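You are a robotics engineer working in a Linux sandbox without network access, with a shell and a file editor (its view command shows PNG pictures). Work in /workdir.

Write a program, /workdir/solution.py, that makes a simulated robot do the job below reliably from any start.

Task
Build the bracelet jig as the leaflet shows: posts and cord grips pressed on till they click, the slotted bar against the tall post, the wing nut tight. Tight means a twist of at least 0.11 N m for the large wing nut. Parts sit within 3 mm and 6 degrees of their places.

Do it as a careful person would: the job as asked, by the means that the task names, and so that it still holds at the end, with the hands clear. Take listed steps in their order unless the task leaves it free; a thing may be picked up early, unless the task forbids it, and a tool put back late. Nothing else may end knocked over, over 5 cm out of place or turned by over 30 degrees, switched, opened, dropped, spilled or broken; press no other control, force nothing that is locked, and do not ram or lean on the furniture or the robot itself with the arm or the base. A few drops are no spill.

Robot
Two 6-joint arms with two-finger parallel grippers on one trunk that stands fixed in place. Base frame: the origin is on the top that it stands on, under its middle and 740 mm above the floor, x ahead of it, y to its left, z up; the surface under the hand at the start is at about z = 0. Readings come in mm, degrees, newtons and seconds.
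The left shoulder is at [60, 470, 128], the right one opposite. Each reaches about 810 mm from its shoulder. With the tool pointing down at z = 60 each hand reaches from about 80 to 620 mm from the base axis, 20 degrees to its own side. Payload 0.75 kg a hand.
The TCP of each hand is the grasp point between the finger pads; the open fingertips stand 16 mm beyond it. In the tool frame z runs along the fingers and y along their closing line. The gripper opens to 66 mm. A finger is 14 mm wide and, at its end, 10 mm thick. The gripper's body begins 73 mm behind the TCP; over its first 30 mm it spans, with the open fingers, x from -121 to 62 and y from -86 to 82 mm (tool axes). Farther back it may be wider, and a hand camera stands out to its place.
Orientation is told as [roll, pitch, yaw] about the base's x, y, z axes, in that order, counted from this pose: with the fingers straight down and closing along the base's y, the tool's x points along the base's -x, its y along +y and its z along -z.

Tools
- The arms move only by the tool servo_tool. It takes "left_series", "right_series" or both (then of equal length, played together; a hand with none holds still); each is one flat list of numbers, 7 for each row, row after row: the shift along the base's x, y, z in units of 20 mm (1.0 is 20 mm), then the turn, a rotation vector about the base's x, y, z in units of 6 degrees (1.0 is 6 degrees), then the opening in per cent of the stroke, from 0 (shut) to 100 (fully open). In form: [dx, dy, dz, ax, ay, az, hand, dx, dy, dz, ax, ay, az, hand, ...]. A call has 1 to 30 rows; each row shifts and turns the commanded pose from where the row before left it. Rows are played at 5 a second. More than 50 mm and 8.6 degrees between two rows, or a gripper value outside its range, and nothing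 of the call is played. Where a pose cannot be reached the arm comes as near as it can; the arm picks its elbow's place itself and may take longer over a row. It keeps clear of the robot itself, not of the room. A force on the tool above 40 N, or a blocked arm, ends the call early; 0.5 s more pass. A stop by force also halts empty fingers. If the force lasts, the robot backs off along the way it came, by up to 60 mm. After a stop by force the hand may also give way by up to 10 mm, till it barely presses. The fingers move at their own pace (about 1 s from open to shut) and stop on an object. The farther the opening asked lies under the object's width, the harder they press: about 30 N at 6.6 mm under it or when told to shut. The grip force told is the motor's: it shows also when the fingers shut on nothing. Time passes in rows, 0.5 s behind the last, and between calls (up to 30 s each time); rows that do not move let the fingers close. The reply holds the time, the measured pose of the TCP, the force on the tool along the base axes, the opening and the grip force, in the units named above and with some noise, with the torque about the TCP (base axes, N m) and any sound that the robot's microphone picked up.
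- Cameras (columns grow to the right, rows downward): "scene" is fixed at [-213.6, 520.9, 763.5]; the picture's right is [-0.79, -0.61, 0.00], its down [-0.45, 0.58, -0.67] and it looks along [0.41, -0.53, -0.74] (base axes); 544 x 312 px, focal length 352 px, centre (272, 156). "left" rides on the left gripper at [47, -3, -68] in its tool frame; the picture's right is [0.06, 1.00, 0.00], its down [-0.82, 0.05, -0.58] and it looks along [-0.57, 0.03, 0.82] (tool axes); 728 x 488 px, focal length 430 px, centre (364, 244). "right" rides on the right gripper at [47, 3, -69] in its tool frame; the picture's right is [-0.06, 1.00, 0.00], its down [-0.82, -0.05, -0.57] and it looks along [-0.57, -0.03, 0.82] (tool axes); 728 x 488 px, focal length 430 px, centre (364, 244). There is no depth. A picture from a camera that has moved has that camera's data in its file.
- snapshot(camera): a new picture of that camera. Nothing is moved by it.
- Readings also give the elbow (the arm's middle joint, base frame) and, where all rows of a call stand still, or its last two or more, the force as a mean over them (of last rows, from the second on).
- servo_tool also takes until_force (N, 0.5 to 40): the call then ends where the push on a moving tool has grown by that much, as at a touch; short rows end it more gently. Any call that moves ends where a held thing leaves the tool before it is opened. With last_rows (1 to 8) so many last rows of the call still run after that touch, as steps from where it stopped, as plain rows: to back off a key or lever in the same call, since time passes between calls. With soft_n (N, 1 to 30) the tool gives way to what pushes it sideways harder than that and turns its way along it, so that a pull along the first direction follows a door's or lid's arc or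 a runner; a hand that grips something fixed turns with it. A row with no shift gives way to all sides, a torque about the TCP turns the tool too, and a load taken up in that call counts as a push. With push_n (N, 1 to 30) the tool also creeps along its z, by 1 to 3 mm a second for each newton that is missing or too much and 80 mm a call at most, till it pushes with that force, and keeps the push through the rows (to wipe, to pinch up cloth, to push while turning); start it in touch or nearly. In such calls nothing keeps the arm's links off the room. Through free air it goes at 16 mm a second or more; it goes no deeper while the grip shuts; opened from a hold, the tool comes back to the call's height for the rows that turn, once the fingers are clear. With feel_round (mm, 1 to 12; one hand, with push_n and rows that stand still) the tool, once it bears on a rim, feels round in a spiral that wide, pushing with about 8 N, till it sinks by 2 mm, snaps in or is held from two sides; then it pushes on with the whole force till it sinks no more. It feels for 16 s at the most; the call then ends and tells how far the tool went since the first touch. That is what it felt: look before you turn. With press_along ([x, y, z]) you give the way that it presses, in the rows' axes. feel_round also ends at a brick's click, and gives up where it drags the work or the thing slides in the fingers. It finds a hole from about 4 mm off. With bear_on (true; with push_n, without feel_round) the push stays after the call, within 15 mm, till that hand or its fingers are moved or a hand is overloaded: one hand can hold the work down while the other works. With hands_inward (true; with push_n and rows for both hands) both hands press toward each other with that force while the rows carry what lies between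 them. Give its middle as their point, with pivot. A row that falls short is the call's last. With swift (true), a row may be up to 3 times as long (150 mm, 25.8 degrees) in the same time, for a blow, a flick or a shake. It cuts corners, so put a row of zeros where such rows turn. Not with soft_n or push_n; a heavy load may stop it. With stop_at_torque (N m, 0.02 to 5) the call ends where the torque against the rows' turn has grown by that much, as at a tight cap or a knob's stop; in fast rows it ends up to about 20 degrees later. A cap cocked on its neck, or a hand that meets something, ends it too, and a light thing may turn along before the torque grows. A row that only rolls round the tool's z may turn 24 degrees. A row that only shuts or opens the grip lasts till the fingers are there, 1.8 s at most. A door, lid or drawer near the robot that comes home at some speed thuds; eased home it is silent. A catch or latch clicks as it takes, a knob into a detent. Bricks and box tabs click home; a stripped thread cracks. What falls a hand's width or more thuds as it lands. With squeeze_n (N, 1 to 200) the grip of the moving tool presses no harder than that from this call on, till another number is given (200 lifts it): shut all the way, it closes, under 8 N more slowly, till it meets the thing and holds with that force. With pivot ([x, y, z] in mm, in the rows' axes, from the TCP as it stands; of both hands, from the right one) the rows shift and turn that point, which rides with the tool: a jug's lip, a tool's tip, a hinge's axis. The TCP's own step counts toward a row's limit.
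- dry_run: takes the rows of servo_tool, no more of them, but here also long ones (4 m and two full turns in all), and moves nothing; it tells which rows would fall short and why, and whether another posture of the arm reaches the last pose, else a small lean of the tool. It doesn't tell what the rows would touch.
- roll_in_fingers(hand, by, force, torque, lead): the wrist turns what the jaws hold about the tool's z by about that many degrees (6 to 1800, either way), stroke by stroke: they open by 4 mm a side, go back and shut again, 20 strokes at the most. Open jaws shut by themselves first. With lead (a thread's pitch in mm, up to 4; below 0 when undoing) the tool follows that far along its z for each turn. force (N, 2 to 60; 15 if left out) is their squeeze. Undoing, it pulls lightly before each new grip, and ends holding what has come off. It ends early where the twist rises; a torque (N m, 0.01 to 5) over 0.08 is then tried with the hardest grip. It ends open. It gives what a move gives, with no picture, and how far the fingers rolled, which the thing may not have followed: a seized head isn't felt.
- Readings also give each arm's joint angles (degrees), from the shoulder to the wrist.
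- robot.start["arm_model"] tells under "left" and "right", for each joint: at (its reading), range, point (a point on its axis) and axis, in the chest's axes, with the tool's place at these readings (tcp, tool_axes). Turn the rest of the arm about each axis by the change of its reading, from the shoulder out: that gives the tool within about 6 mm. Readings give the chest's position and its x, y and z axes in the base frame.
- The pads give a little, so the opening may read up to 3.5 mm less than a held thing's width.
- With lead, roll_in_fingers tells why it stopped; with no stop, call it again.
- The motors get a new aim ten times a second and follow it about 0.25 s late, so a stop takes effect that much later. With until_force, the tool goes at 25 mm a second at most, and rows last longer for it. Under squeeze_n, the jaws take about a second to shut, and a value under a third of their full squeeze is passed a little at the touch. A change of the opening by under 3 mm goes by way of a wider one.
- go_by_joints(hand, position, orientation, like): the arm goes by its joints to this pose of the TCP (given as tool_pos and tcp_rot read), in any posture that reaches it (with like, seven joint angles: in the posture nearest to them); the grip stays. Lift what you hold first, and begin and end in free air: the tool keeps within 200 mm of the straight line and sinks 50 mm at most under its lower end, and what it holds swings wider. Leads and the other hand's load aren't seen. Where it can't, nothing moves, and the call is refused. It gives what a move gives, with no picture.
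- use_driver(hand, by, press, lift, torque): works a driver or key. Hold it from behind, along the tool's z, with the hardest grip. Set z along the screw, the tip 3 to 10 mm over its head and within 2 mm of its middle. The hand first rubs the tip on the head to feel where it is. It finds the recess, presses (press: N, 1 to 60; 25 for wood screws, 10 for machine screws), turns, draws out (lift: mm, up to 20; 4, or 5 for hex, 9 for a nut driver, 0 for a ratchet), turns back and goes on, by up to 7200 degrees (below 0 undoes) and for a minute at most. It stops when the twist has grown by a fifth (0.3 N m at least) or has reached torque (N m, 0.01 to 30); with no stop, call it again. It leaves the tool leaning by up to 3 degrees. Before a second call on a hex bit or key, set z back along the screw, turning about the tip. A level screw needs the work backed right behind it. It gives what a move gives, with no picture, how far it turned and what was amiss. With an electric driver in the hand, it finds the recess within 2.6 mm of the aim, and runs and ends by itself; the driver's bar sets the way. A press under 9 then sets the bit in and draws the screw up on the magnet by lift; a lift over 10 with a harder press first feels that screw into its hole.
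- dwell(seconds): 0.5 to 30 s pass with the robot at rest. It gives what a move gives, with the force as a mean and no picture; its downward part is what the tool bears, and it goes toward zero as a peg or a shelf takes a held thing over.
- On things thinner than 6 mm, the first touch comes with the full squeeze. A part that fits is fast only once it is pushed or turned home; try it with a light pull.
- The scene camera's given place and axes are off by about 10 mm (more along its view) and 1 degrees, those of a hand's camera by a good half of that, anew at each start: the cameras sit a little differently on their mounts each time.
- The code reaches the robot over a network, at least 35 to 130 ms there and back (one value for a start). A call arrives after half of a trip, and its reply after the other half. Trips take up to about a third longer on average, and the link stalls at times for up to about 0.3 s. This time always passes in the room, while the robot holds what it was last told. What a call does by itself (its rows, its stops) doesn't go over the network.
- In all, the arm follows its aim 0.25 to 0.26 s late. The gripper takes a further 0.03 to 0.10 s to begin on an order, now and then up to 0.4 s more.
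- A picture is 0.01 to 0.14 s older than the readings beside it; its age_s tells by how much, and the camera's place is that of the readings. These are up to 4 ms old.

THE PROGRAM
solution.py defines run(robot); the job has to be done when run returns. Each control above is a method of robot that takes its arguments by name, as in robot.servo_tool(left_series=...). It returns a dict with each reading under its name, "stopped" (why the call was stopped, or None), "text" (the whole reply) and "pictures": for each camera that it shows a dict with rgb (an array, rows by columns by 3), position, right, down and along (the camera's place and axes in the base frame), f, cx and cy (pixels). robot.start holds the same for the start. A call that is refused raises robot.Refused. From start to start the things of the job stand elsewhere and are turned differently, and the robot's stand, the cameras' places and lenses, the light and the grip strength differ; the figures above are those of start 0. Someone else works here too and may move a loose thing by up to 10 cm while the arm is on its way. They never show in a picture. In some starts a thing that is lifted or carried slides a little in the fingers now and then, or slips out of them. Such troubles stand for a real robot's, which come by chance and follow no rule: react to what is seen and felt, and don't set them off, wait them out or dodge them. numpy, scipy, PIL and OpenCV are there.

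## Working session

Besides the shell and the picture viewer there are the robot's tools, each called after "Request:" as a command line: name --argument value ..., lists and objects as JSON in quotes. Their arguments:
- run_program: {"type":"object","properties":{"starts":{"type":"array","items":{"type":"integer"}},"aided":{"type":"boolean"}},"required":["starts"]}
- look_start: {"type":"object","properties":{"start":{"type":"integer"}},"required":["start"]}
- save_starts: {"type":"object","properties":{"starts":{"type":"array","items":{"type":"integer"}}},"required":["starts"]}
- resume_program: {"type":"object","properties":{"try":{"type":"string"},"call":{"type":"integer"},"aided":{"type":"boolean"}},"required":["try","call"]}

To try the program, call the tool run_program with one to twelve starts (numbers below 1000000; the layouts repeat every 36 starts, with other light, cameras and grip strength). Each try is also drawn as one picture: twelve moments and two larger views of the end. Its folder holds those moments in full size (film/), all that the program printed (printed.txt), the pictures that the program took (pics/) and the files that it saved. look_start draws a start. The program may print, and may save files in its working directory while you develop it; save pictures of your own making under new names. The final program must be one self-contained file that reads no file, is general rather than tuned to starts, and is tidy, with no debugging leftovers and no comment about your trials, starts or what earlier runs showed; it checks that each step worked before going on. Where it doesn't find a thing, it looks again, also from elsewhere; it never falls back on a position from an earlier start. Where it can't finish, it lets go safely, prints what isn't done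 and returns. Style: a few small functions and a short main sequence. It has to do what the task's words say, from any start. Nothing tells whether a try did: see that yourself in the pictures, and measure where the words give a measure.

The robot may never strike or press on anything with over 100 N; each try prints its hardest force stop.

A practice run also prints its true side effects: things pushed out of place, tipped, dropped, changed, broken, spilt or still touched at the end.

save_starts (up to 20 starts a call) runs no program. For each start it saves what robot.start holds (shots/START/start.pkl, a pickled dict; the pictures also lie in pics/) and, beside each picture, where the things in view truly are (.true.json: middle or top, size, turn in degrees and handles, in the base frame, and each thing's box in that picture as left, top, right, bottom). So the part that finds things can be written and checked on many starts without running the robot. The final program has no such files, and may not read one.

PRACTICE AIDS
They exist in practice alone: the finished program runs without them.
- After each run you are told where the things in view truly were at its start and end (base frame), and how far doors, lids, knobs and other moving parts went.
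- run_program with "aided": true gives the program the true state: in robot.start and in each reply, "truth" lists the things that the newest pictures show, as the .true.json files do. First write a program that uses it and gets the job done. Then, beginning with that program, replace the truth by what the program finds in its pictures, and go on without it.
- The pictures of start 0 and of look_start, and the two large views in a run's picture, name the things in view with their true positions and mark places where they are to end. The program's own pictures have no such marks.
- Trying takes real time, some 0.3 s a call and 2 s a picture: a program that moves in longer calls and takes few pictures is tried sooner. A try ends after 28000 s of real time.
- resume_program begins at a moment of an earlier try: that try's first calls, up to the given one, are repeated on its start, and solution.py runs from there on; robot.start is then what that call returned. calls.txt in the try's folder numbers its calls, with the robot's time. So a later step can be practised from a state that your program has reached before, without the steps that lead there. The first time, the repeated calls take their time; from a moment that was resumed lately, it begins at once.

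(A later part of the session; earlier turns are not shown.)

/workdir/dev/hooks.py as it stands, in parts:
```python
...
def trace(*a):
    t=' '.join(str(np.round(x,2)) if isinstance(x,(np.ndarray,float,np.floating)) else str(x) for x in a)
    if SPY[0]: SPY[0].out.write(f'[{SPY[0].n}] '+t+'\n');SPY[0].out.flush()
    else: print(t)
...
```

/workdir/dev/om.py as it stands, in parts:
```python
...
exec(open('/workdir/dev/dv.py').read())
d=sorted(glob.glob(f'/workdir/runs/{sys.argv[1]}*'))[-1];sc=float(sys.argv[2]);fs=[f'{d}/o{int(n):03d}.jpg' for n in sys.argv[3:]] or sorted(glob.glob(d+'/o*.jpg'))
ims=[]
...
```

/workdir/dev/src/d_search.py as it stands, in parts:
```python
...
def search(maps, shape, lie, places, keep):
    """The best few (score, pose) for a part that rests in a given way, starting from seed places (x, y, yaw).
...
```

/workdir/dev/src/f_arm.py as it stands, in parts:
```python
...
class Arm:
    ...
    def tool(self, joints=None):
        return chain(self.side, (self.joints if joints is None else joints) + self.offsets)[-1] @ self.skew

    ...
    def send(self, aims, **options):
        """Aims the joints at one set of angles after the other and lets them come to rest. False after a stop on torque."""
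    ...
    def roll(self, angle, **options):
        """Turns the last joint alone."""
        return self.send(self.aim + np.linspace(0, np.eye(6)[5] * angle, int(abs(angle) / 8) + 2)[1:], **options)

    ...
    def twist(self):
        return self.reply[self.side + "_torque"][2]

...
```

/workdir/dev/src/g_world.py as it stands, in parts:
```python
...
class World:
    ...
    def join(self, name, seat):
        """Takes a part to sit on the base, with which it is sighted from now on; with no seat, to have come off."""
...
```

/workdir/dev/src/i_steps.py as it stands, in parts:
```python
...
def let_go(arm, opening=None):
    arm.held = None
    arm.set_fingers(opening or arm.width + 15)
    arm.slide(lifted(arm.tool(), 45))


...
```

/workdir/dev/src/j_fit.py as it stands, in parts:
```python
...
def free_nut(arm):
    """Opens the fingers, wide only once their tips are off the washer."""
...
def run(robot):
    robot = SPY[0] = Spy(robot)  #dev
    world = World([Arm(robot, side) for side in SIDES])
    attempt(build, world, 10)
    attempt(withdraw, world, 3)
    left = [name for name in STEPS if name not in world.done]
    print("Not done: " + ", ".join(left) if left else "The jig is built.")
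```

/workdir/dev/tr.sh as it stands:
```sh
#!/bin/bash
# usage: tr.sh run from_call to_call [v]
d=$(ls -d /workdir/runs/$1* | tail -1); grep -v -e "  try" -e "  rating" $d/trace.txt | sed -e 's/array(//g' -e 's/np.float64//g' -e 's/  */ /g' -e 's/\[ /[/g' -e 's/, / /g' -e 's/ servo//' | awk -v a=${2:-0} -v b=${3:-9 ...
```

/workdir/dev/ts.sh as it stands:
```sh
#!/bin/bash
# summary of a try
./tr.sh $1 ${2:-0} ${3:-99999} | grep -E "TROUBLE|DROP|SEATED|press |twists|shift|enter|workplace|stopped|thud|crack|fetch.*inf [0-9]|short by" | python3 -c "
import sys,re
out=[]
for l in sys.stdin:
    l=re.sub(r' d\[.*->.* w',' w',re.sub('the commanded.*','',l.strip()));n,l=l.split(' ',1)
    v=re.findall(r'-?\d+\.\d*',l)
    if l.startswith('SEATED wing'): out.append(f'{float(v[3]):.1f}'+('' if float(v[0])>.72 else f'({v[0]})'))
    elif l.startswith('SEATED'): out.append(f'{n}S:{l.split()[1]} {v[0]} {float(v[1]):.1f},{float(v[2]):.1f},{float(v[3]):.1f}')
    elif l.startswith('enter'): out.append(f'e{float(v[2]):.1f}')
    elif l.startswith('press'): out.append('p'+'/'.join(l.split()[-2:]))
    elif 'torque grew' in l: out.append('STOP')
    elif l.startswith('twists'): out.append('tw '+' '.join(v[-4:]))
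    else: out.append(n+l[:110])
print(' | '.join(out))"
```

Request:
run_program --starts '[15,16,17,18,19,20]' --aided true

```text
start 15: the program ran to its end; ended at 1200 s after 526 calls; force stops 0; side effects: none; picture: runs/052_start15/film.png
truly, at the start (base frame, mm): ruled jig base middle [90.0, 50.0, 27.0], turned -90.0 degrees; slotted jig bar middle [262.0, 103.0, 12.0], turned -81.0 degrees; nylon washer middle [189.0, -69.0, 18.0], turned -55.0 degrees; tall jig post middle [100.0, -112.0, 29.0], turned 30.0 degrees; large wing nut middle [189.0, -176.0, 8.0], turned 20.0 degrees; short jig post middle [0.0, 118.0, 23.0], turned 91.0 degrees; cord grip middle [91.0, 321.0, 12.0], turned 150.0 degrees; cord grip middle [123.0, -245.0, 12.0], turned -45.0 degrees; jig leaflet middle [449.0, -57.0, 133.0], turned -85.0 degrees; hardware rest middle [204.0, -91.0, 8.0], turned -55.0 degrees; masking tape roll middle [570.0, 450.0, 12.0], turned -90.0 degrees; sealed paste pot middle [550.0, 550.0, 42.0], turned -90.0 degrees
truly, at the end (base frame, mm): ruled jig base middle [156.0, 105.0, 27.0], turned -65.0 degrees; slotted jig bar middle [160.0, 97.0, 41.0], turned -65.0 degrees; nylon washer middle [174.0, 68.0, 42.0], turned -148.0 degrees; tall jig post middle [116.0, 191.0, 59.0], turned -65.0 degrees; large wing nut middle [174.0, 67.0, 52.0], turned 59.0 degrees; short jig post middle [197.0, 20.0, 65.0], turned -64.0 degrees; cord grip middle [116.0, 191.0, 90.0], turned 115.0 degrees; cord grip middle [197.0, 20.0, 90.0], turned 116.0 degrees; masking tape roll middle [570.0, 450.0, 12.0], turned -90.0 degrees
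The jig is built.

start 16: the program ran to its end; ended at 1084 s after 463 calls; force stops 0; side effects: none; picture: runs/052_start16/film.png
truly, at the start (base frame, mm): ruled jig base middle [47.0, -192.0, 27.0], turned 102.0 degrees; slotted jig bar middle [283.0, 153.0, 12.0], turned 68.0 degrees; tall jig post middle [90.0, 1.0, 29.0], turned -117.0 degrees; short jig post middle [128.0, 199.0, 23.0], turned 54.0 degrees; cord grip middle [108.0, 264.0, 12.0], turned -36.0 degrees; cord grip middle [171.0, -302.0, 12.0], turned 80.0 degrees; sealed paste pot middle [550.0, 550.0, 42.0], turned -90.0 degrees; masking tape roll middle [570.0, 450.0, 12.0], turned -90.0 degrees; hardware rest middle [219.0, -195.0, 8.0], turned -62.0 degrees
truly, at the end (base frame, mm): ruled jig base middle [181.0, 37.0, 27.0], turned -39.0 degrees; slotted jig bar middle [188.0, 31.0, 41.0], turned -39.0 degrees; nylon washer middle [213.0, 10.0, 42.0], turned 145.0 degrees; tall jig post middle [107.0, 97.0, 59.0], turned -38.0 degrees; short jig post middle [255.0, -23.0, 65.0], turned -39.0 degrees; cord grip middle [107.0, 97.0, 90.0], turned 141.0 degrees; cord grip middle [255.0, -23.0, 90.0], turned 141.0 degrees; sealed paste pot middle [550.0, 550.0, 42.0], turned -90.0 degrees; hardware rest middle [219.0, -195.0, 8.0], turned -62.0 degrees
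The jig is built.

start 17: the program ran to its end; ended at 1095 s after 474 calls; force stops 0; side effects: none; picture: runs/052_start17/film.png
truly, at the start (base frame, mm): ruled jig base middle [90.0, -50.0, 27.0], turned -90.0 degrees; slotted jig bar middle [296.0, -28.0, 12.0], turned -108.0 degrees; nylon washer middle [93.0, -219.0, 18.0], turned -72.0 degrees; tall jig post middle [7.0, -163.0, 29.0], turned -74.0 degrees; large wing nut middle [180.0, -180.0, 8.0], turned 18.0 degrees; short jig post middle [72.0, 109.0, 23.0], turned -157.0 degrees; cord grip middle [208.0, 164.0, 12.0], turned -39.0 degrees; cord grip middle [254.0, -224.0, 12.0], turned 86.0 degrees; jig leaflet middle [498.0, -151.0, 133.0], turned -92.0 degrees; hardware rest middle [101.0, -245.0, 8.0], turned -72.0 degrees
truly, at the end (base frame, mm): ruled jig base middle [163.0, 5.0, 27.0], turned 31.0 degrees; slotted jig bar middle [171.0, 9.0, 41.0], turned 31.0 degrees; nylon washer middle [198.0, 26.0, 42.0], turned -151.0 degrees; tall jig post middle [82.0, -44.0, 59.0], turned -149.0 degrees; large wing nut middle [199.0, 26.0, 52.0], turned 89.0 degrees; short jig post middle [244.0, 53.0, 65.0], turned -149.0 degrees; cord grip middle [82.0, -44.0, 90.0], turned 31.0 degrees; cord grip middle [244.0, 53.0, 90.0], turned -149.0 degrees; sealed paste pot middle [550.0, 450.0, 42.0], turned -90.0 degrees; hardware rest middle [101.0, -245.0, 8.0], turned -72.0 degrees; masking tape roll middle [570.0, 350.0, 12.0], turned -90.0 degrees; jig leaflet middle [498.0, -151.0, 133.0], turned -92.0 degrees
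The jig is built.

start 18: the program ran to its end; ended at 1365 s after 557 calls; force stops 0; side effects: none; picture: runs/052_start18/film.png
truly, at the start (base frame, mm): ruled jig base middle [90.0, 50.0, 27.0], turned -90.0 degrees; slotted jig bar middle [204.0, 149.0, 12.0], turned -80.0 degrees; nylon washer middle [180.0, -23.0, 18.0], turned -87.0 degrees; tall jig post middle [59.0, -94.0, 29.0], turned -93.0 degrees; large wing nut middle [334.0, -185.0, 8.0], turned -137.0 degrees; short jig post middle [9.0, 177.0, 23.0], turned 143.0 degrees; cord grip middle [158.0, 341.0, 12.0], turned 14.0 degrees; cord grip middle [95.0, -264.0, 12.0], turned -78.0 degrees; jig leaflet middle [424.0, 119.0, 133.0], turned -89.0 degrees; hardware rest middle [182.0, -49.0, 8.0], turned -87.0 degrees; masking tape roll middle [570.0, 450.0, 12.0], turned -90.0 degrees
truly, at the end (base frame, mm): ruled jig base middle [262.0, -60.0, 27.0], turned -104.0 degrees; slotted jig bar middle [260.0, -68.0, 41.0], turned -104.0 degrees; nylon washer middle [252.0, -100.0, 42.0], turned 37.0 degrees; tall jig post middle [286.0, 32.0, 59.0], turned -104.0 degrees; large wing nut middle [252.0, -100.0, 52.0], turned 50.0 degrees; short jig post middle [239.0, -151.0, 65.0], turned -104.0 degrees; cord grip middle [286.0, 32.0, 90.0], turned -104.0 degrees; cord grip middle [239.0, -151.0, 90.0], turned 76.0 degrees; sealed paste pot middle [550.0, 550.0, 42.0], turned -90.0 degrees; jig leaflet middle [424.0, 119.0, 133.0], turned -89.0 degrees
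the base is not where it was
The jig is built.

start 19: the program ran to its end; ended at 1059 s after 453 calls; force stops 0; side effects: none; picture: runs/052_start19/film.png
truly, at the start (base frame, mm): ruled jig base middle [116.0, -48.0, 27.0], turned 104.0 degrees; slotted jig bar middle [273.0, -30.0, 12.0], turned 24.0 degrees; nylon washer middle [275.0, -215.0, 18.0], turned -94.0 degrees; tall jig post middle [76.0, -266.0, 29.0], turned 155.0 degrees; large wing nut middle [166.0, -206.0, 8.0], turned 9.0 degrees; cord grip middle [122.0, 332.0, 12.0], turned 104.0 degrees; cord grip middle [177.0, -264.0, 12.0], turned 74.0 degrees; hardware rest middle [273.0, -242.0, 8.0], turned -94.0 degrees; jig leaflet middle [505.0, -78.0, 133.0], turned -95.0 degrees; masking tape roll middle [570.0, 350.0, 12.0], turned -90.0 degrees; sealed paste pot middle [550.0, 450.0, 42.0], turned -90.0 degrees
truly, at the end (base frame, mm): ruled jig base middle [180.0, 33.0, 27.0], turned 15.0 degrees; slotted jig bar middle [189.0, 36.0, 41.0], turned 15.0 degrees; nylon washer middle [220.0, 44.0, 42.0], turned -21.0 degrees; tall jig post middle [88.0, 9.0, 59.0], turned 14.0 degrees; large wing nut middle [221.0, 44.0, 52.0], turned 102.0 degrees; short jig post middle [272.0, 58.0, 65.0], turned -165.0 degrees; cord grip middle [88.0, 9.0, 90.0], turned -165.0 degrees; cord grip middle [272.0, 58.0, 90.0], turned 15.0 degrees; hardware rest middle [273.0, -242.0, 8.0], turned -94.0 degrees; sealed paste pot middle [550.0, 450.0, 42.0], turned -90.0 degrees; masking tape roll middle [570.0, 350.0, 12.0], turned -90.0 degrees
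The jig is built.

start 20: the program ran to its end; ended at 1070 s after 441 calls; force stops 0; side effects: none; picture: runs/052_start20/film.png
truly, at the start (base frame, mm): ruled jig base middle [90.0, 50.0, 27.0], turned -90.0 degrees; slotted jig bar middle [241.0, 102.0, 12.0], turned -135.0 degrees; nylon washer middle [155.0, -118.0, 18.0], turned -111.0 degrees; tall jig post middle [54.0, -123.0, 29.0], turned 96.0 degrees; large wing nut middle [338.0, -197.0, 8.0], turned 7.0 degrees; short jig post middle [83.0, 316.0, 23.0], turned 57.0 degrees; cord grip middle [252.0, 278.0, 12.0], turned -3.0 degrees; cord grip middle [49.0, -223.0, 12.0], turned 89.0 degrees; jig leaflet middle [499.0, 59.0, 133.0], turned -93.0 degrees; hardware rest middle [145.0, -143.0, 8.0], turned -111.0 degrees
truly, at the end (base frame, mm): ruled jig base middle [228.0, -39.0, 27.0], turned 1.0 degrees; slotted jig bar middle [237.0, -39.0, 41.0], turned 0.0 degrees; nylon washer middle [270.0, -38.0, 42.0], turned -137.0 degrees; tall jig post middle [133.0, -41.0, 59.0], turned -180.0 degrees; large wing nut middle [270.0, -38.0, 52.0], turned -29.0 degrees; short jig post middle [323.0, -38.0, 65.0], turned -179.0 degrees; cord grip middle [133.0, -41.0, 90.0], turned 1.0 degrees; cord grip middle [323.0, -38.0, 90.0], turned 1.0 degrees; sealed paste pot middle [550.0, 550.0, 42.0], turned -90.0 degrees; masking tape roll middle [570.0, 450.0, 12.0], turned -90.0 degrees; hardware rest middle [145.0, -143.0, 8.0], turned -111.0 degrees
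The jig is built.
```

```bash
cd /workdir/dev; cat > sm.py <<'EOF'
# compact summaries: sm.py prefix
import sys,re,glob,subprocess
for d in sorted(glob.glob(f'/workdir/runs/{sys.argv[1]}*')):
    out=[];nut=[]
    for x in subprocess.run(['./ts.sh',d.split('/')[-1]],capture_output=True,text=True).stdout.strip().split(' | '):
        if re.fullmatch(r'-?[\d.]+(\(.*\))?|STOP',x): nut.append(x);continue
        if nut: out.append(f'nut{len(nut)}:{nut[0]}..{" ".join(nut[1:][-2:])}'+''.join(' '+n for n in nut if '(' in n and float(n.split('(')[1][:-1])<.69));nut=[]
        m=re.match(r'(\[\d+\])S:(\w+) ([\d.]+) (.*)',x)
        if m:
            v=[float(a) for a in m[4].split(',')]
            out.append(m[2] if float(m[3])>.78 and max(map(abs,v))<.9 else x)
        elif x=='p14/1' or 'workplace' in x: pass
        elif x.startswith('tw'): out.append('tw'+x.split()[-1])
        elif 'shift' in x: out.append(re.sub(r' \d+ \[.*\] [-\d.]+',' ',x).replace(' 0.0',''))
        else: out.append(x)
    print(d.split('/')[-1],' '.join(out))
EOF
python3 sm.py 052
```

```text
052_start15 [28]shift base  e12.0 e8.0 tall bar e5.2 washer e5.9 nut7:5.9..3.0 2.6 bar nut9:2.4..STOP -0.3 tw0.06 nut3:-0.1..STOP 0.2 tw0.29 bar e5.0 short e7.5 p14/0 p22/0 p30/1 red e2.8 green
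052_start16 [29]shift base  e5.9 tall bar e5.6 washer e6.6 nut7:5.4..2.8 2.0 bar nut9:2.3..STOP 0.5 tw0.29 bar e2.3 short e5.5 red e6.1 green
052_start17 [28]shift base  e7.2 tall bar e6.2 [138]S:washer 0.88 0.2,0.2,1.1 e6.3 nut8:6.0..3.2 1.9 bar nut7:2.1..STOP 0.5 tw0.27 bar e4.6 short e6.8 red e3.2 green
052_start18 [29]shift base  [35]TROUBLE the base is not where it was [66]shift base  e12.0 e12.0 e11.8 e11.8 e6.5 tall bar e12.0 e8.9 washer e5.5 nut11:6.6..2.7 2.2 bar nut4:0.4..STOP 0.7 tw0.28 bar [430]shift short post  e9.1 short e2.6 red e5.5 green
052_start19 [28]shift base  e5.6 tall bar e6.3 washer e6.2 nut7:5.5..2.8 2.1 bar nut11:2.9..STOP 1.1 tw0.31 bar e5.4 short e2.5 red e3.9 green
052_start20 [28]shift base  e5.5 tall bar e7.8 washer e6.8 nut11:6.4..3.7 2.3 bar nut4:1.3..STOP 1.1 tw0.27 bar e6.2 short e4.5 red e2.9 green
```

```bash
cd /workdir/dev; W=140 ./tr.sh 052_start18 100 130 v | grep -v -e travel -e held -e "look base" | sed -e 's/ Tz.*//' | sed -n '4,44p'; grep -n "press red" ../runs/052_start15/trace.txt | head -1
```

```text
 #103 r n7 d[-1.2 -0.4 3.7] -> [285.8 34.7 89.3] [-3.2 -8.9 79.1] F[0.7 1.4 -0.6]
[104] truth ruledjigba:[260,-62,27]y-105t0z[0,54] talljigpos:[285,32,74]y-105t0z[45,103]
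[104] miss [-0.35 0.52 -2.4 -0.11 0.04 0.04]
 #105 r n9 d[-0.4 -0.9 -15.2] -> [285.8 35.5 86.7] [-3.1 -8.8 79.0] F[-4.7 -11.3 4.6]
[105] enter tall post [-0.36 1.24 12.01]
 #106 r n9 d[-0. -0.1 -1. ] -> [285.9 35.6 86.7] [-3.1 -8.8 79.0] F[-4.6 -9.5 5.7]
[106] enter tall post [-0.26 1.34 12.01]
 #107 r n9 d[0.6 1.4 28.9] -> [285.4 35.4 93.3] [-3.2 -9.4 79.1] F[4.6 11.5 -1.8]
[108] truth ruledjigba:[260,-62,27]y-105t0z[0,54] talljigpos:[285,33,78]y-105t1z[49,107]
[108] miss [0.53 0.93 1.76 -0.02 -0.5 0.11]
 #109 r n5 d[1.2 -1.5 -0.2] -> [285.0 34.7 93.5] [-3.2 -9.3 79.1] F[7.2 17.7 0.2]
 #110 r n5 d[1.6 1. 0.3] -> [286.4 34.4 94.0] [-3.3 -9.4 79.1] F[-1.3 -3.1 -5.0]
 #111 r n7 d[-2.3 -0.3 -8.1] -> [286.7 35.4 94.2] [-3.4 -9.8 79.2] F[2.1 5.6 1.1]
[112] truth ruledjigba:[260,-62,27]y-105t0z[0,54] talljigpos:[286,33,79]y-105t1z[50,108]
[112] miss [1.24 -0.51 2.62 -0.23 -0.9 0.1 ]
 #113 r n5 d[-0.9 -0.2 -9.3] -> [285.5 32.3 88.9] [-2.9 -8.1 78.6] F[-5.9 -14.4 -2.9]
 #114 r n5 d[1.1 4.2 9.1] -> [286.3 35.3 89.9] [-3.1 -8.9 79.0] F[-1.9 -6.1 -2.7]
 #115 r n7 d[-0.3 -3. -3.8] -> [286.5 36.0 90.2] [-3.1 -9.2 79.0] F[4.0 9.1 1.4]
[116] truth ruledjigba:[260,-62,27]y-105t0z[0,54] talljigpos:[286,33,75]y-105t1z[46,104]
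[116] miss [1.46 0.09 -1.4 0.02 -0.29 0.04]
 #117 r n5 d[0.2 -2. -0.4] -> [285.4 34.0 89.7] [-2.9 -8.6 79.0] F[-2.3 -4.4 -1.7]
 #118 r n5 d[1.5 1.8 0.5] -> [285.9 34.5 90.0] [-3.1 -8.7 79.0] F[-2.6 -7.0 -1.1]
 #119 r n7 d[-2.1 -0.7 -0.1] -> [286.2 34.9 90.3] [-3.1 -8.8 79.0] F[-1.4 -2.2 -0.9]
[120] truth ruledjigba:[260,-62,27]y-105t0z[0,54] talljigpos:[285,32,75]y-105t0z[46,104]
[120] miss [0.01 0.18 -1.35 -0.02 0.11 0.11]
 #121 r n9 d[-0.4 -1. -17. ] -> [286.4 34.7 86.5] [-3.1 -8.5 79.0] F[-2.4 -7.3 6.1]
[121] enter tall post [0.3 0.31 11.84]
 #122 r n9 d[0. 0. 0.4] -> [286.5 34.9 86.5] [-3.1 -8.5 79.0] F[-2.8 -7.1 6.7]
[122] enter tall post [0.4 0.51 11.84]
 #123 r n9 d[0.6 1.4 28.5] -> [286.3 34.7 93.2] [-3.2 -9.1 79.0] F[5.4 14.9 -0.4]
[124] truth ruledjigba:[260,-62,27]y-105t0z[0,54] talljigpos:[285,32,78]y-105t1z[49,107]
[124] miss [2.01 0.01 1.49 -0.11 -0.17 -0.08]
 #125 r n5 d[0. -2.4 -0.5] -> [285.4 32.7 93.1] [-3.1 -8.5 79.0] F[2.0 5.3 -3.9]
 #126 r n5 d[1.1 1.4 0.4] -> [285.8 32.8 93.9] [-3.0 -8.7 79.0] F[2.1 4.5 -2.0]
 #127 r n7 d[-1.4 -1.2 -7.9] -> [286.2 33.3 94.2] [-3.1 -8.9 79.0] F[-0.6 -0.1 -1.1]
[128] truth ruledjigba:[260,-62,27]y-105t0z[0,54] talljigpos:[285,31,79]y-105t0z[50,108]
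[128] miss [0.73 -0.04 2.43 -0.02 0.03 0.2 ]
 #129 r n9 d[-0.5 -1.1 -20.2] -> [285.2 32.4 81.2] [-2.7 -7.7 79.0] F[-1.7 -2.6 1.5]
[129] enter tall post [-0.98 -0.38 6.48]
 #130 r n7 d[-0.5 -0.4 -7.9] -> [285.6 33.4 75.4] [-2.7 -7.8 79.0] F[2.1 3.1 6.2]
796:[488] press red grip 14 0
```

```bash
cd /workdir/dev; W=170 ./tr.sh 052_start15 484 494 v | grep -v -e travel -e held -e "look base" | sed -e 's/ Tz[-0-9.]*//'; W=170 ./tr.sh 052_start15 385 410 v | grep -e stopped -e twists -e hub -e truth | cut -c1-200
```

```text
 #484 l n7 d[-0.5 -2.2 -0.4] -> [95.1 184.1 113.7] [0.8 7.2 -148.3] F[-0.1 0.7 -0.8] w24.0 
[485] truth ruledjigba:[157,105,27]y-65t0z[0,54] cordgrip:[118,193,109]y116t2z[96,122] cordgrip:[123,-245,12]y-45t0z[0,24]
[485] miss [0.84 0.22 0.32 1.67 0.23 0.75]
 #486 l n9 d[-0. 0.7 -12.6] -> [96.1 184.3 105.5] [-0.8 8.1 -148.7] F[0.4 6.4 2.4] w24.0 
[486] enter red grip [0.44 0.89 7.45]
 #487 l n7 d[0.2 1.1 -8.7] -> [95.5 181.9 101.7] [-0.2 7.8 -148.8] F[-0.7 0.7 15.1] w24.0 
 #488 l n7 d[-0.9 0.1 -1.6] -> [95.7 182.1 99.3] [-0.6 7.8 -148.8] F[0.8 0.1 12.9] w24.0 
[488] press red grip 14 0
 #489 l n7 d[-0.4 2.5 -7.1] -> [94.8 182.8 94.2] [-1.4 8.3 -149.0] F[-1.0 -0.5 15.7] w24.3 
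[489] press red grip 22 0
 #490 l n7 d[-1.5 3.1 -9.6] -> [93.4 182.2 91.9] [-1.7 8.4 -149.1] F[-0.5 0.5 28.2] w24.4 heard: snap
[490] press red grip 30 1
 #491 l n7 d[0.9 -9.2 17.5] -> [93.7 182.2 92.2] [-1.6 8.5 -149.1] F[0.1 0.3 0.0] w24.4 
 #492 l n5 d[0. 0. 0.] -> [93.2 182.2 92.2] [-1.7 8.3 -149.1] F[0.4 0.0 -1.2] w39.6 
 #493 l n7 d[-0.5 -0.5 48.7] -> [93.9 181.3 136.5] [-2.0 8.3 -149.6] F[0.5 -0.7 -5.1] w39.6 
[494] truth ruledjigba:[156,105,27]y-65t0z[0,54]
[494] SEATED red grip 0.93 [-0.11 -0.48 -0.81 -1.36 0.33 -0.14]
[494] CHECKPOINT [-1. 0.3 -0.2 3.8 3.1 3.4 -0.2 0. -0.1 0.4 -0.6 0.2] [-0.4 -0. 0.1 1.9 2.2 0.4 -0.1 -0. -0.1 -0.2 -0.5 0. ]
[494] fetch green grip 0.86
[494] option green grip right 54 24.4 180.0 179.99
[389] truth ruledjigba:[149,103,27]y-58t0z[0,54]
[393] hub 11.8 [-1. 0.27 -0.31 0.21 -0.04 -0.25]
 #395 l n30 d[0. 0. -0.] {'stop_at_torque': 0.08} -> [162.5 60.9 63.4] [-0.9 5.0 46.1] F[0.9 -0.9 1.1] Tz-0.06 w11.7 stopped in row 5 (left hand): the torque grew by the 
[401] truth ruledjigba:[151,104,27]y-60t0z[0,54]
[404] hub 11.2 [0.68 -0.57 -1.19 0.45 0.25 0.49]
```

Request:
run_program --starts '[129,130,131,132,133,137]' --aided true

```text
start 129: the program ran to its end; ended at 1182 s after 476 calls; force stops 0; side effects: none; picture: runs/053_start129/film.png
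truly, at the start (base frame, mm): ruled jig base middle [90.0, 50.0, 27.0], turned -90.0 degrees; slotted jig bar middle [213.0, 77.0, 12.0], turned 106.0 degrees; nylon washer middle [242.0, -120.0, 18.0], turned -90.0 degrees; tall jig post middle [137.0, -142.0, 29.0], turned 53.0 degrees; large wing nut middle [159.0, -70.0, 8.0], turned -85.0 degrees; short jig post middle [0.0, 102.0, 23.0], turned -29.0 degrees; cord grip middle [43.0, 279.0, 12.0], turned -2.0 degrees; cord grip middle [265.0, -249.0, 12.0], turned -76.0 degrees; jig leaflet middle [448.0, 55.0, 133.0], turned -103.0 degrees; hardware rest middle [242.0, -147.0, 8.0], turned -90.0 degrees; masking tape roll middle [570.0, 450.0, 12.0], turned -90.0 degrees; sealed paste pot middle [550.0, 550.0, 42.0], turned -90.0 degrees
truly, at the end (base frame, mm): ruled jig base middle [103.0, 141.0, 27.0], turned 68.0 degrees; slotted jig bar middle [107.0, 149.0, 41.0], turned 68.0 degrees; nylon washer middle [119.0, 180.0, 42.0], turned -105.0 degrees; tall jig post middle [67.0, 53.0, 59.0], turned 68.0 degrees; large wing nut middle [119.0, 180.0, 52.0], turned -54.0 degrees; short jig post middle [139.0, 229.0, 65.0], turned -113.0 degrees; cord grip middle [67.0, 53.0, 90.0], turned -112.0 degrees; cord grip middle [139.0, 229.0, 90.0], turned -112.0 degrees; sealed paste pot middle [550.0, 550.0, 42.0], turned -90.0 degrees; masking tape roll middle [570.0, 450.0, 12.0], turned -90.0 degrees; hardware rest middle [242.0, -146.0, 8.0], turned -90.0 degrees
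The jig is built.

start 130: the program ran to its end; ended at 1136 s after 475 calls; force stops 0; side effects: none; picture: runs/053_start130/film.png
truly, at the start (base frame, mm): ruled jig base middle [125.0, -99.0, 27.0], turned -79.0 degrees; slotted jig bar middle [261.0, 30.0, 12.0], turned -55.0 degrees; nylon washer middle [250.0, -197.0, 18.0], turned -83.0 degrees; tall jig post middle [113.0, -280.0, 29.0], turned -81.0 degrees; large wing nut middle [294.0, -125.0, 8.0], turned 111.0 degrees; short jig post middle [172.0, 168.0, 23.0], turned 38.0 degrees; cord grip middle [62.0, 190.0, 12.0], turned 155.0 degrees; cord grip middle [200.0, -389.0, 12.0], turned 71.0 degrees; jig leaflet middle [482.0, 30.0, 133.0], turned -83.0 degrees; hardware rest middle [253.0, -223.0, 8.0], turned -83.0 degrees
truly, at the end (base frame, mm): ruled jig base middle [120.0, -110.0, 27.0], turned -80.0 degrees; slotted jig bar middle [122.0, -118.0, 41.0], turned -80.0 degrees; nylon washer middle [127.0, -151.0, 42.0], turned 26.0 degrees; tall jig post middle [104.0, -16.0, 59.0], turned -80.0 degrees; large wing nut middle [127.0, -151.0, 52.0], turned -100.0 degrees; short jig post middle [136.0, -203.0, 65.0], turned -80.0 degrees; cord grip middle [104.0, -16.0, 90.0], turned -80.0 degrees; cord grip middle [136.0, -203.0, 90.0], turned 100.0 degrees; hardware rest middle [253.0, -223.0, 8.0], turned -83.0 degrees; sealed paste pot middle [550.0, 450.0, 42.0], turned -90.0 degrees
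the right arm was stopped: out of reach
The jig is built.

start 131: the program ran to its end; ended at 1160 s after 493 calls; force stops 0; side effects: none; picture: runs/053_start131/film.png
truly, at the start (base frame, mm): ruled jig base middle [172.0, -98.0, 27.0], turned 96.0 degrees; nylon washer middle [108.0, 277.0, 18.0], turned 119.0 degrees; tall jig post middle [190.0, 247.0, 29.0], turned -145.0 degrees; large wing nut middle [75.0, 202.0, 8.0], turned 45.0 degrees; short jig post middle [278.0, -53.0, 23.0], turned 113.0 degrees; cord grip middle [160.0, -275.0, 12.0], turned -136.0 degrees; cord grip middle [212.0, 346.0, 12.0], turned 59.0 degrees; hardware rest middle [95.0, 301.0, 8.0], turned 119.0 degrees
truly, at the end (base frame, mm): ruled jig base middle [170.0, -104.0, 27.0], turned 97.0 degrees; slotted jig bar middle [169.0, -94.0, 41.0], turned 97.0 degrees; nylon washer middle [165.0, -63.0, 42.0], turned -16.0 degrees; tall jig post middle [181.0, -198.0, 59.0], turned -83.0 degrees; large wing nut middle [165.0, -62.0, 52.0], turned -46.0 degrees; short jig post middle [159.0, -9.0, 65.0], turned 97.0 degrees; cord grip middle [181.0, -198.0, 90.0], turned 97.0 degrees; cord grip middle [159.0, -9.0, 90.0], turned 96.0 degrees; hardware rest middle [95.0, 301.0, 8.0], turned 119.0 degrees
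The jig is built.

start 132: the program ran to its end; ended at 1031 s after 420 calls; force stops 0; side effects: none; picture: runs/053_start132/film.png
truly, at the start (base frame, mm): ruled jig base middle [129.0, -51.0, 27.0], turned -93.0 degrees; slotted jig bar middle [265.0, 124.0, 12.0], turned 77.0 degrees; nylon washer middle [227.0, -64.0, 18.0], turned -56.0 degrees; tall jig post middle [115.0, -205.0, 29.0], turned -128.0 degrees; large wing nut middle [260.0, -227.0, 8.0], turned 175.0 degrees; short jig post middle [189.0, 136.0, 23.0], turned -36.0 degrees; cord grip middle [136.0, 279.0, 12.0], turned -11.0 degrees; cord grip middle [295.0, -313.0, 12.0], turned 77.0 degrees; jig leaflet middle [502.0, -92.0, 133.0], turned -91.0 degrees; hardware rest middle [242.0, -87.0, 8.0], turned -56.0 degrees; masking tape roll middle [570.0, 400.0, 12.0], turned -90.0 degrees
truly, at the end (base frame, mm): ruled jig base middle [122.0, -52.0, 27.0], turned -94.0 degrees; slotted jig bar middle [121.0, -60.0, 41.0], turned -94.0 degrees; nylon washer middle [119.0, -93.0, 42.0], turned 102.0 degrees; tall jig post middle [129.0, 43.0, 59.0], turned 86.0 degrees; large wing nut middle [119.0, -93.0, 52.0], turned 49.0 degrees; short jig post middle [115.0, -146.0, 65.0], turned -94.0 degrees; cord grip middle [129.0, 43.0, 90.0], turned 86.0 degrees; cord grip middle [115.0, -146.0, 90.0], turned -94.0 degrees; sealed paste pot middle [550.0, 500.0, 42.0], turned -90.0 degrees; masking tape roll middle [570.0, 400.0, 12.0], turned -90.0 degrees; hardware rest middle [242.0, -87.0, 8.0], turned -56.0 degrees
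The jig is built.

start 133: the program ran to its end; ended at 1078 s after 438 calls; force stops 0; side effects: none; picture: runs/053_start133/film.png
truly, at the start (base frame, mm): ruled jig base middle [90.0, -50.0, 27.0], turned -90.0 degrees; slotted jig bar middle [272.0, 12.0, 12.0], turned 25.0 degrees; nylon washer middle [263.0, -97.0, 18.0], turned -125.0 degrees; tall jig post middle [14.0, -115.0, 29.0], turned -49.0 degrees; large wing nut middle [231.0, -210.0, 8.0], turned -77.0 degrees; short jig post middle [37.0, 114.0, 23.0], turned -150.0 degrees; cord grip middle [208.0, 269.0, 12.0], turned 140.0 degrees; cord grip middle [56.0, -240.0, 12.0], turned -54.0 degrees; hardware rest middle [248.0, -119.0, 8.0], turned -125.0 degrees; jig leaflet middle [506.0, -61.0, 133.0], turned -90.0 degrees
truly, at the end (base frame, mm): ruled jig base middle [132.0, -99.0, 27.0], turned -76.0 degrees; slotted jig bar middle [135.0, -107.0, 41.0], turned -76.0 degrees; nylon washer middle [142.0, -139.0, 42.0], turned 55.0 degrees; tall jig post middle [109.0, -7.0, 59.0], turned 104.0 degrees; large wing nut middle [143.0, -140.0, 52.0], turned 106.0 degrees; short jig post middle [156.0, -191.0, 65.0], turned 104.0 degrees; cord grip middle [109.0, -7.0, 90.0], turned -76.0 degrees; cord grip middle [156.0, -191.0, 90.0], turned 104.0 degrees; sealed paste pot middle [550.0, 450.0, 42.0], turned -90.0 degrees; masking tape roll middle [570.0, 350.0, 12.0], turned -90.0 degrees; hardware rest middle [248.0, -119.0, 8.0], turned -125.0 degrees
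The jig is built.

start 137: the program ran to its end; ended at 915 s after 310 calls; force stops 0; side effects: none; picture: runs/053_start137/film.png
truly, at the start (base frame, mm): ruled jig base middle [90.0, -50.0, 27.0], turned -90.0 degrees; slotted jig bar middle [232.0, 2.0, 12.0], turned 157.0 degrees; nylon washer middle [282.0, -185.0, 18.0], turned -113.0 degrees; tall jig post middle [53.0, -252.0, 29.0], turned 129.0 degrees; large wing nut middle [309.0, -229.0, 5.0], turned 86.0 degrees; short jig post middle [127.0, 104.0, 23.0], turned 14.0 degrees; cord grip middle [199.0, 273.0, 12.0], turned 62.0 degrees; cord grip middle [118.0, -291.0, 12.0], turned -14.0 degrees; jig leaflet middle [491.0, -135.0, 133.0], turned -81.0 degrees; hardware rest middle [271.0, -210.0, 8.0], turned -113.0 degrees; masking tape roll middle [570.0, 350.0, 12.0], turned -90.0 degrees
truly, at the end (base frame, mm): ruled jig base middle [129.0, -121.0, 27.0], turned -74.0 degrees; slotted jig bar middle [132.0, -129.0, 42.0], turned -74.0 degrees; nylon washer middle [141.0, -161.0, 43.0], turned 45.0 degrees; tall jig post middle [102.0, -30.0, 59.0], turned 106.0 degrees; large wing nut middle [304.0, -229.0, 5.0], turned 88.0 degrees; short jig post middle [127.0, 104.0, 23.0], turned 14.0 degrees; cord grip middle [199.0, 273.0, 12.0], turned 62.0 degrees; cord grip middle [118.0, -291.0, 12.0], turned -14.0 degrees; hardware rest middle [271.0, -210.0, 8.0], turned -113.0 degrees; sealed paste pot middle [550.0, 450.0, 42.0], turned -90.0 degrees; masking tape roll middle [570.0, 350.0, 12.0], turned -90.0 degrees; jig leaflet middle [495.0, -134.0, 133.0], turned -80.0 degrees
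the right arm was stopped: stopped in row 7 (right hand): the held thi
the wing nut is not where it was
the wing nut cannot be taken as planned
the fingers did not close on the wing nut as they should
the wing nut cannot be taken as planned
Not done: wing nut, short post, red grip, green grip
```

```bash
cd /workdir/dev; python3 sm.py 053
```

```text
053_start129 [29]shift base  e2.5 tall bar [102]shift washer  e8.1 [152]S:washer 0.92 0.4,-0.2,1.5 e6.4 nut7:6.3..2.8 2.0 bar nut8:1.9..STOP -0.3 tw0.29 bar e9.3 short e3.1 [418]S:red 0.74 0.2,0.1,0.5 [418]shift green grip  e7.2 green
053_start130 e5.4 tall bar e7.6 washer e6.3 nut7:5.8..2.8 2.2 bar nut8:1.6..STOP -0.4 tw0.3 bar [311]shift short post  e7.4 short e4.7 red [408]TROUBLE the right arm was stopped: out of reach e4.7 green
053_start131 [28]shift tall post  e8.4 p14/0 p22/0 p30/0 tall tall p14/0 p22/0 p30/0 tall tall p14/0 p22/0 p30/0 tall tall p14/0 p22/0 p30/0 tall [168]S:bar 0.97 -1.4,0.0,0.0 e6.9 washer e6.2 nut4:5.2..3.1 2.5 bar nut10:3.5..STOP 0.2 tw0.31 bar e7.5 short e6.2 [447]S:red 0.97 -0.1,0.6,-0.9 e5.6 green
053_start132 e6.3 tall bar e7.0 washer e4.9 nut5:5.0..2.9 2.5 bar nut10:1.9..STOP -1.5 tw0.26 bar e5.1 short e4.4 red e4.5 green
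053_start133 [28]shift base  e4.2 tall [103]S:bar 0.97 -1.0,0.0,0.1 e7.2 washer e6.3 nut5:5.8..2.8 2.5 bar nut10:2.2..STOP -0.6 tw0.31 [335]S:bar 0.94 -1.1,0.7,-1.7 e9.2 short e1.4 red e5.7 green
053_start137 [28]shift base  #40r n11 w0.0 stopped in row 7 (right hand): the held thing left the tool;  [40]TROUBLE the right arm was stopped: stopped in row 7 (right hand): the held thing left the tool;  [72]shift base  e5.8 tall bar e7.9 washer [179]shift wing nut  [186]TROUBLE the wing nut is not where it was [218]shift wing nut  [221]TROUBLE the wing nut cannot be taken as planned [254]shift wing nut  101.0 [265]TROUBLE the fingers did not close on the wing nut as they should [298]shift wing nut  101.0 [302]TROUBLE the wing nut cannot be taken as planned
```

```bash
cd /workdir/dev; W=175 ./tr.sh 053_start131 50 90 v | grep -v -e travel -e held -e "look " | sed -e 's/ Tz[-0-9.]*//' | sed -n '/enter/,$p' | head -14; grep -h heard ../runs/053_start131/trace.txt | sed -e 's/ d\[.* w/ w/'; W=330 ./tr.sh 053_start130 405 408 v | grep -v truth;  W=200 ./tr.sh 053_start132 290 345 | grep -e twists -e "SEATED wing" | tail -4
```

```text
[86] enter tall post [-0.23 -0.94 8.43]
 #87 r n7 d[-0.3 -0.9 -9.7] -> [177.4 -192.0 80.9] [-0.7 -3.7 -174.6] F[0.7 1.3 7.1] w16.8 
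 #88 r n7 d[-1.1 -2.9 -5.6] -> [177.7 -191.6 80.3] [-0.9 -3.8 -174.6] F[-1.2 -0.7 12.9] w16.8 
[88] press tall post 14 0
 #89 r n7 d[-0.8 -2.3 -5.7] -> [177.4 -191.5 80.0] [-0.7 -4.0 -174.6] F[-4.4 -8.6 21.9] w17.0 
[89] press tall post 22 0
 #90 r n7 d[-1.4 -2.6 -5.2] -> [177.4 -191.3 79.9] [-0.6 -4.2 -174.5] F[-5.6 -10.2 28.6] w17.0 
[90] press tall post 30 0
   #413 servo r n7 w17.0 heard: snap
   #443 servo r n7 w23.8 heard: snap
   #481 servo l n6 w23.6 heard: snap
[405] look green grip ([0.92 0.85]) [0.61 -0.07 -0.68 0.07 -0.04 -0.15]))
 #406 r n7 d[-2.1 -2.8 -49. ] -> [196.2 -386.4 45.0] [2.7 4.6 -23.7] F[1.1 -0.1 5.4] Tz0.03 w39.8 
[407] look green grip ([0.86 1. ]) [0.25 -0.91 -0.76 0.21 0.01 -0.15]))
 #408 r n6 d[1.8 -2.3 -25.3] -> [196.1 -386.8 42.2] [2.5 4.7 -24.0] F[1.5 0.6 5.4] Tz0.07 w39.8 right hand out of reach approached as far as the arm can: row 1 (row 1: the arm would meet the robot's body; short by 9.0 mm and 0.0 degrees)
[408] TROUBLE the right arm was stopped: out of reach
[408] CHECKPOINT [0.1 0.9 -1.2 -0.6 -0.9 -0.1 0. -0. -0. 0.2 -0.4 -0. ] [1.7 0.6 -0.7 -6.4 -0.8 0.8 -0. -0. -0.2 -0.2 -0.5 0. ]
[291] SEATED wing nut 0.82 [0.02 0.04 -1.03 -0.32 0.17 -150.81]
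[303] SEATED wing nut 0.81 [-0.07 0.1 -1.48 0.32 0.03 1.56]
[325] twists [0.14 0.05 0.04 0.03 0.15 0.02 0.15 0.17 0.14 0.15 0.13 0.08 0.12 0.13 0.22 0.16 0.13 0.26]
```

```bash
cd /workdir/runs; grep -h twists 05[0-3]*/trace.txt | sed -e 's/.*twists//' -e 's/  */ /g' -e 's/0\././g'; cd ../dev; W=160 ./tr.sh 053_start131 91 93 | grep truth;  W=175 ./tr.sh 053_start132 290 326 v | grep -e '^ #' -e hub -e truth | sed -e 's/ d\[[^]]*\]//' | cut -c1-150 | sed -n '1,3p;8,26p;34,42p'
```

```text
 [ .06 .06 .01 -.03 .01 .06 .13 .14 .14 .18 .2 .26 .29]
 [.08 .1 .09 .09 .04 .11 .13 .14 .17 .21 .28]
 [ .09 .11 .13 -.1 .06 -.06 .01 .06 .24 .26 .26 .29]
 [.05 .03 .07 .08 . .02 .16 .15 .22 .24 .27]
 [ .1 .03 .01 -.03 .04 .02 .16 .14 .15 .15 .21 .25 .26 .3 ]
 [ .05 .03 -.18 -.02 -.1 . -.01 .05 .01 .11 .07 . .08 . .08 .01 .02 .06]
 [ .07 .04 . -.06 .03 .04 .05 .06 .16 .16 .26 .29]
 [ .11 -.01 .06 -.06 .01 . .1 .1 .21 .24 .18 .22 .18 .21 .24 .29]
 [ .05 .01 .04 -.02 .06 .08 .12 .14 .17 .22 .26 .22 .27]
 [.12 .02 . .05 .06 .05 .14 .14 .16 .28]
 [ .02 .01 .01 -.03 -.03 .02 .13 .19 .17 .19 .16 .18 .19 .31]
 [.08 .06 .04 . .04 .06 .08 .15 .15 .2 .19 .24 .26 .27]
 [ .09 .01 -.08 -.07 -.09 .04 .03 .16 .1 .17 .19 .18 .25 .19 .29]
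 [.11 .12 .05 .12 .13 .12 .22 .17 .3 ]
 [.07 .08 .07 .08 .03 .08 .14 .17 .31]
 [.14 .05 .04 .03 .15 .02 .15 .17 .14 .15 .13 .08 .12 .13 .22 .16 .13 .26]
 [ .04 .05 -.04 .03 -.1 -.01 .13 .09 .14 .2 .19 .23 .23 .25 .26 .31]
 #290 r n29 -> [114.4 -85.4 68.8] [-0.9 -0.7 131.5] F[1.2 5.5 -1.1] Tz-0.01 w47.8 
[291] truth ruledjigba:[123,-51,27]y-94t0z[0,54]
 #292 r n7 -> [114.4 -85.4 69.0] [-0.7 -1.0 114.7] F[0.2 2.2 -1.3] Tz0.02 w47.8 
 #296 r n7 -> [114.6 -86.6 64.7] [-0.5 -0.8 114.0] F[0.5 -2.3 18.2] Tz0.03 w11.7 
 #297 r n27 {'stop_at_torque': 0.08} -> [115.1 -86.2 64.5] [0.0 -1.0 80.9] F[0.4 4.1 1.7] Tz-0.06 w11.7 stopped in row 6 (right hand): the torque grew
 #298 r n7 -> [115.1 -86.2 64.6] [0.0 -1.0 81.1] F[1.5 3.1 0.8] Tz-0.09 w11.7 
 #299 r n5 -> [115.2 -86.3 64.5] [-0.1 -1.0 81.3] F[0.9 3.5 0.8] Tz-0.03 w17.5 
 #300 r n9 -> [115.2 -85.4 66.9] [0.0 -1.5 81.6] F[1.5 8.3 -1.3] Tz0.0 w17.5 
 #301 r n5 -> [114.9 -86.2 67.3] [0.1 -1.3 81.7] F[0.5 1.5 -4.1] Tz0.06 w47.9 
 #302 r n11 -> [115.4 -85.9 67.7] [-1.1 -0.9 131.0] F[0.4 3.6 -2.9] Tz-0.1 w47.9 
[303] truth ruledjigba:[123,-51,27]y-94t0z[0,54]
 #304 r n10 -> [115.1 -85.6 68.1] [-0.1 -1.5 87.6] F[1.5 7.2 -1.2] Tz-0.02 w47.9 
 #305 r n5 -> [115.4 -87.2 63.4] [0.4 -1.0 86.0] F[0.1 1.3 3.3] Tz-0.03 w47.9 
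 #306 r n5 -> [115.3 -88.3 61.9] [0.3 -0.8 86.0] F[0.2 0.3 5.2] Tz0.05 w12.3 
[306] hub 12.3 [1.63 0.04 2.78 0.01 0.3 0.3 ]
 #307 r n7 -> [115.2 -88.3 61.8] [0.4 -0.8 86.2] F[-0.4 -3.7 16.3] Tz0.01 w12.3 
 #308 r n5 -> [115.2 -88.2 61.5] [0.5 -0.7 83.4] F[-0.5 -3.0 16.7] Tz0.14 w12.3 
 #309 r n5 -> [115.2 -88.1 61.4] [0.5 -0.7 79.5] F[-0.6 1.7 19.4] Tz0.05 w12.3 
 #310 r n5 -> [115.1 -87.9 61.1] [0.5 -0.5 76.3] F[-0.7 -5.6 16.3] Tz0.04 w12.3 
 #311 r n5 -> [115.1 -87.8 61.1] [0.5 -0.5 72.8] F[0.3 0.7 19.9] Tz0.03 w12.3 
 #312 r n5 -> [115.1 -87.8 61.1] [0.6 -0.7 69.5] F[0.2 -2.7 16.6] Tz0.15 w12.3 
 #313 r n5 -> [114.9 -87.9 61.1] [0.5 -0.5 65.7] F[-0.5 -4.4 15.1] Tz0.02 w12.3 
 #321 r n5 -> [113.7 -87.7 61.2] [0.7 -0.2 38.3] F[-0.1 -0.4 19.0] Tz0.13 w11.4 
 #322 r n5 -> [113.6 -87.6 61.2] [0.8 -0.1 35.0] F[-1.7 -5.1 17.0] Tz0.22 w11.4 
 #323 r n5 -> [113.4 -87.4 61.2] [0.6 0.0 31.5] F[0.0 0.4 19.2] Tz0.16 w11.4 
 #324 r n5 -> [113.5 -87.4 60.9] [0.7 0.0 28.0] F[0.4 0.8 19.1] Tz0.13 w11.4 
 #325 r n5 -> [113.4 -87.3 60.9] [0.7 0.1 24.8] F[-0.1 -1.8 14.5] Tz0.26 w11.4 
 #326 r n7 -> [113.5 -87.3 61.0] [0.7 0.0 24.8] F[-1.1 -4.1 -0.2] Tz-0.03 w11.4 
```

```bash
cd /workdir/runs; python3 - <<'EOF'
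import re,glob,numpy as np
R=[]
for f in glob.glob('05[1-3]*/trace.txt'):
    L=open(f).read().split('\n')
    z=lambda l:float(l.split('-> [')[1].split(']')[0].split(',')[2])
    for i,l in enumerate(L):
        if '] hub ' in l:
            v=[float(x) for x in re.findall(r'-?\d+\.\d*',l)];nx=[x for x in L[i+1:i+30] if x.startswith('   #')]
            j=next(k for k,x in enumerate(nx+['w0']) if k>0 and 'n7' in x or k==len(nx)-1)
            R.append([v[0],v[1],v[2],v[3],v[3]+z(L[i-1])-z(nx[0]),v[3]+z(L[i-1])-z(nx[j-1]),float(re.search(r'F\[.*?, .*?, (.*?)\]',nx[j-1])[1])])
R=np.array(R);np.set_printoptions(precision=1,suppress=True);print(len(R),'width dx dy dz_closed dz_push dz_end Fz');print(np.quantile(R,[0,.05,.25,.5,.75,.95,1],axis=0))
EOF
cd ../dev; W=160 ./tr.sh 053_start131 91 96 | grep "truth"; ls ../runs/053_start132/ck*; cat > x_tw.py <<'EOF'

def tighten(arm):
    T=[]
    for k in range(42):
        arm.roll(3.5);t=[arm.twist()]
        arm.send([arm.aim]);t.append(arm.twist())
        r=arm.robot.dwell(seconds=1.5);t.append(r[arm.side+'_torque'][2])
        trace('TW',k,np.array(t),arm.width,arm.tool()[:3,3])
    free_nut(arm);let_go(arm,48);raise SystemExit
EOF
```

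```text
202 width dx dy dz_closed dz_push dz_end Fz
[[ 1.8 -2.3 -1.9 -5.  -4.8 -8.4 -3.3]
 [10.7 -1.1 -0.9 -1.7 -1.4 -0.8  1.1]
 [11.1 -0.4 -0.4 -0.6 -0.4  0.2 13.5]
 [11.5  0.1 -0.   0.1  0.4  1.2 15.2]
 [11.8  0.6  0.4  1.   1.3  2.  16.5]
 [12.1  1.4  1.   1.8  2.   3.2 18.7]
 [12.3  2.3  1.9  3.3  6.6  7.6 20. ]]
[94] truth ruledjigba:[173,-101,27]y97t0z[0,54]
../runs/053_start132/ck028.pkl
../runs/053_start132/ck053.pkl
../runs/053_start132/ck085.pkl
../runs/053_start132/ck116.pkl
../runs/053_start132/ck332.pkl
../runs/053_start132/ck361.pkl
../runs/053_start132/ck390.pkl
../runs/053_start132/ck414.pkl
```

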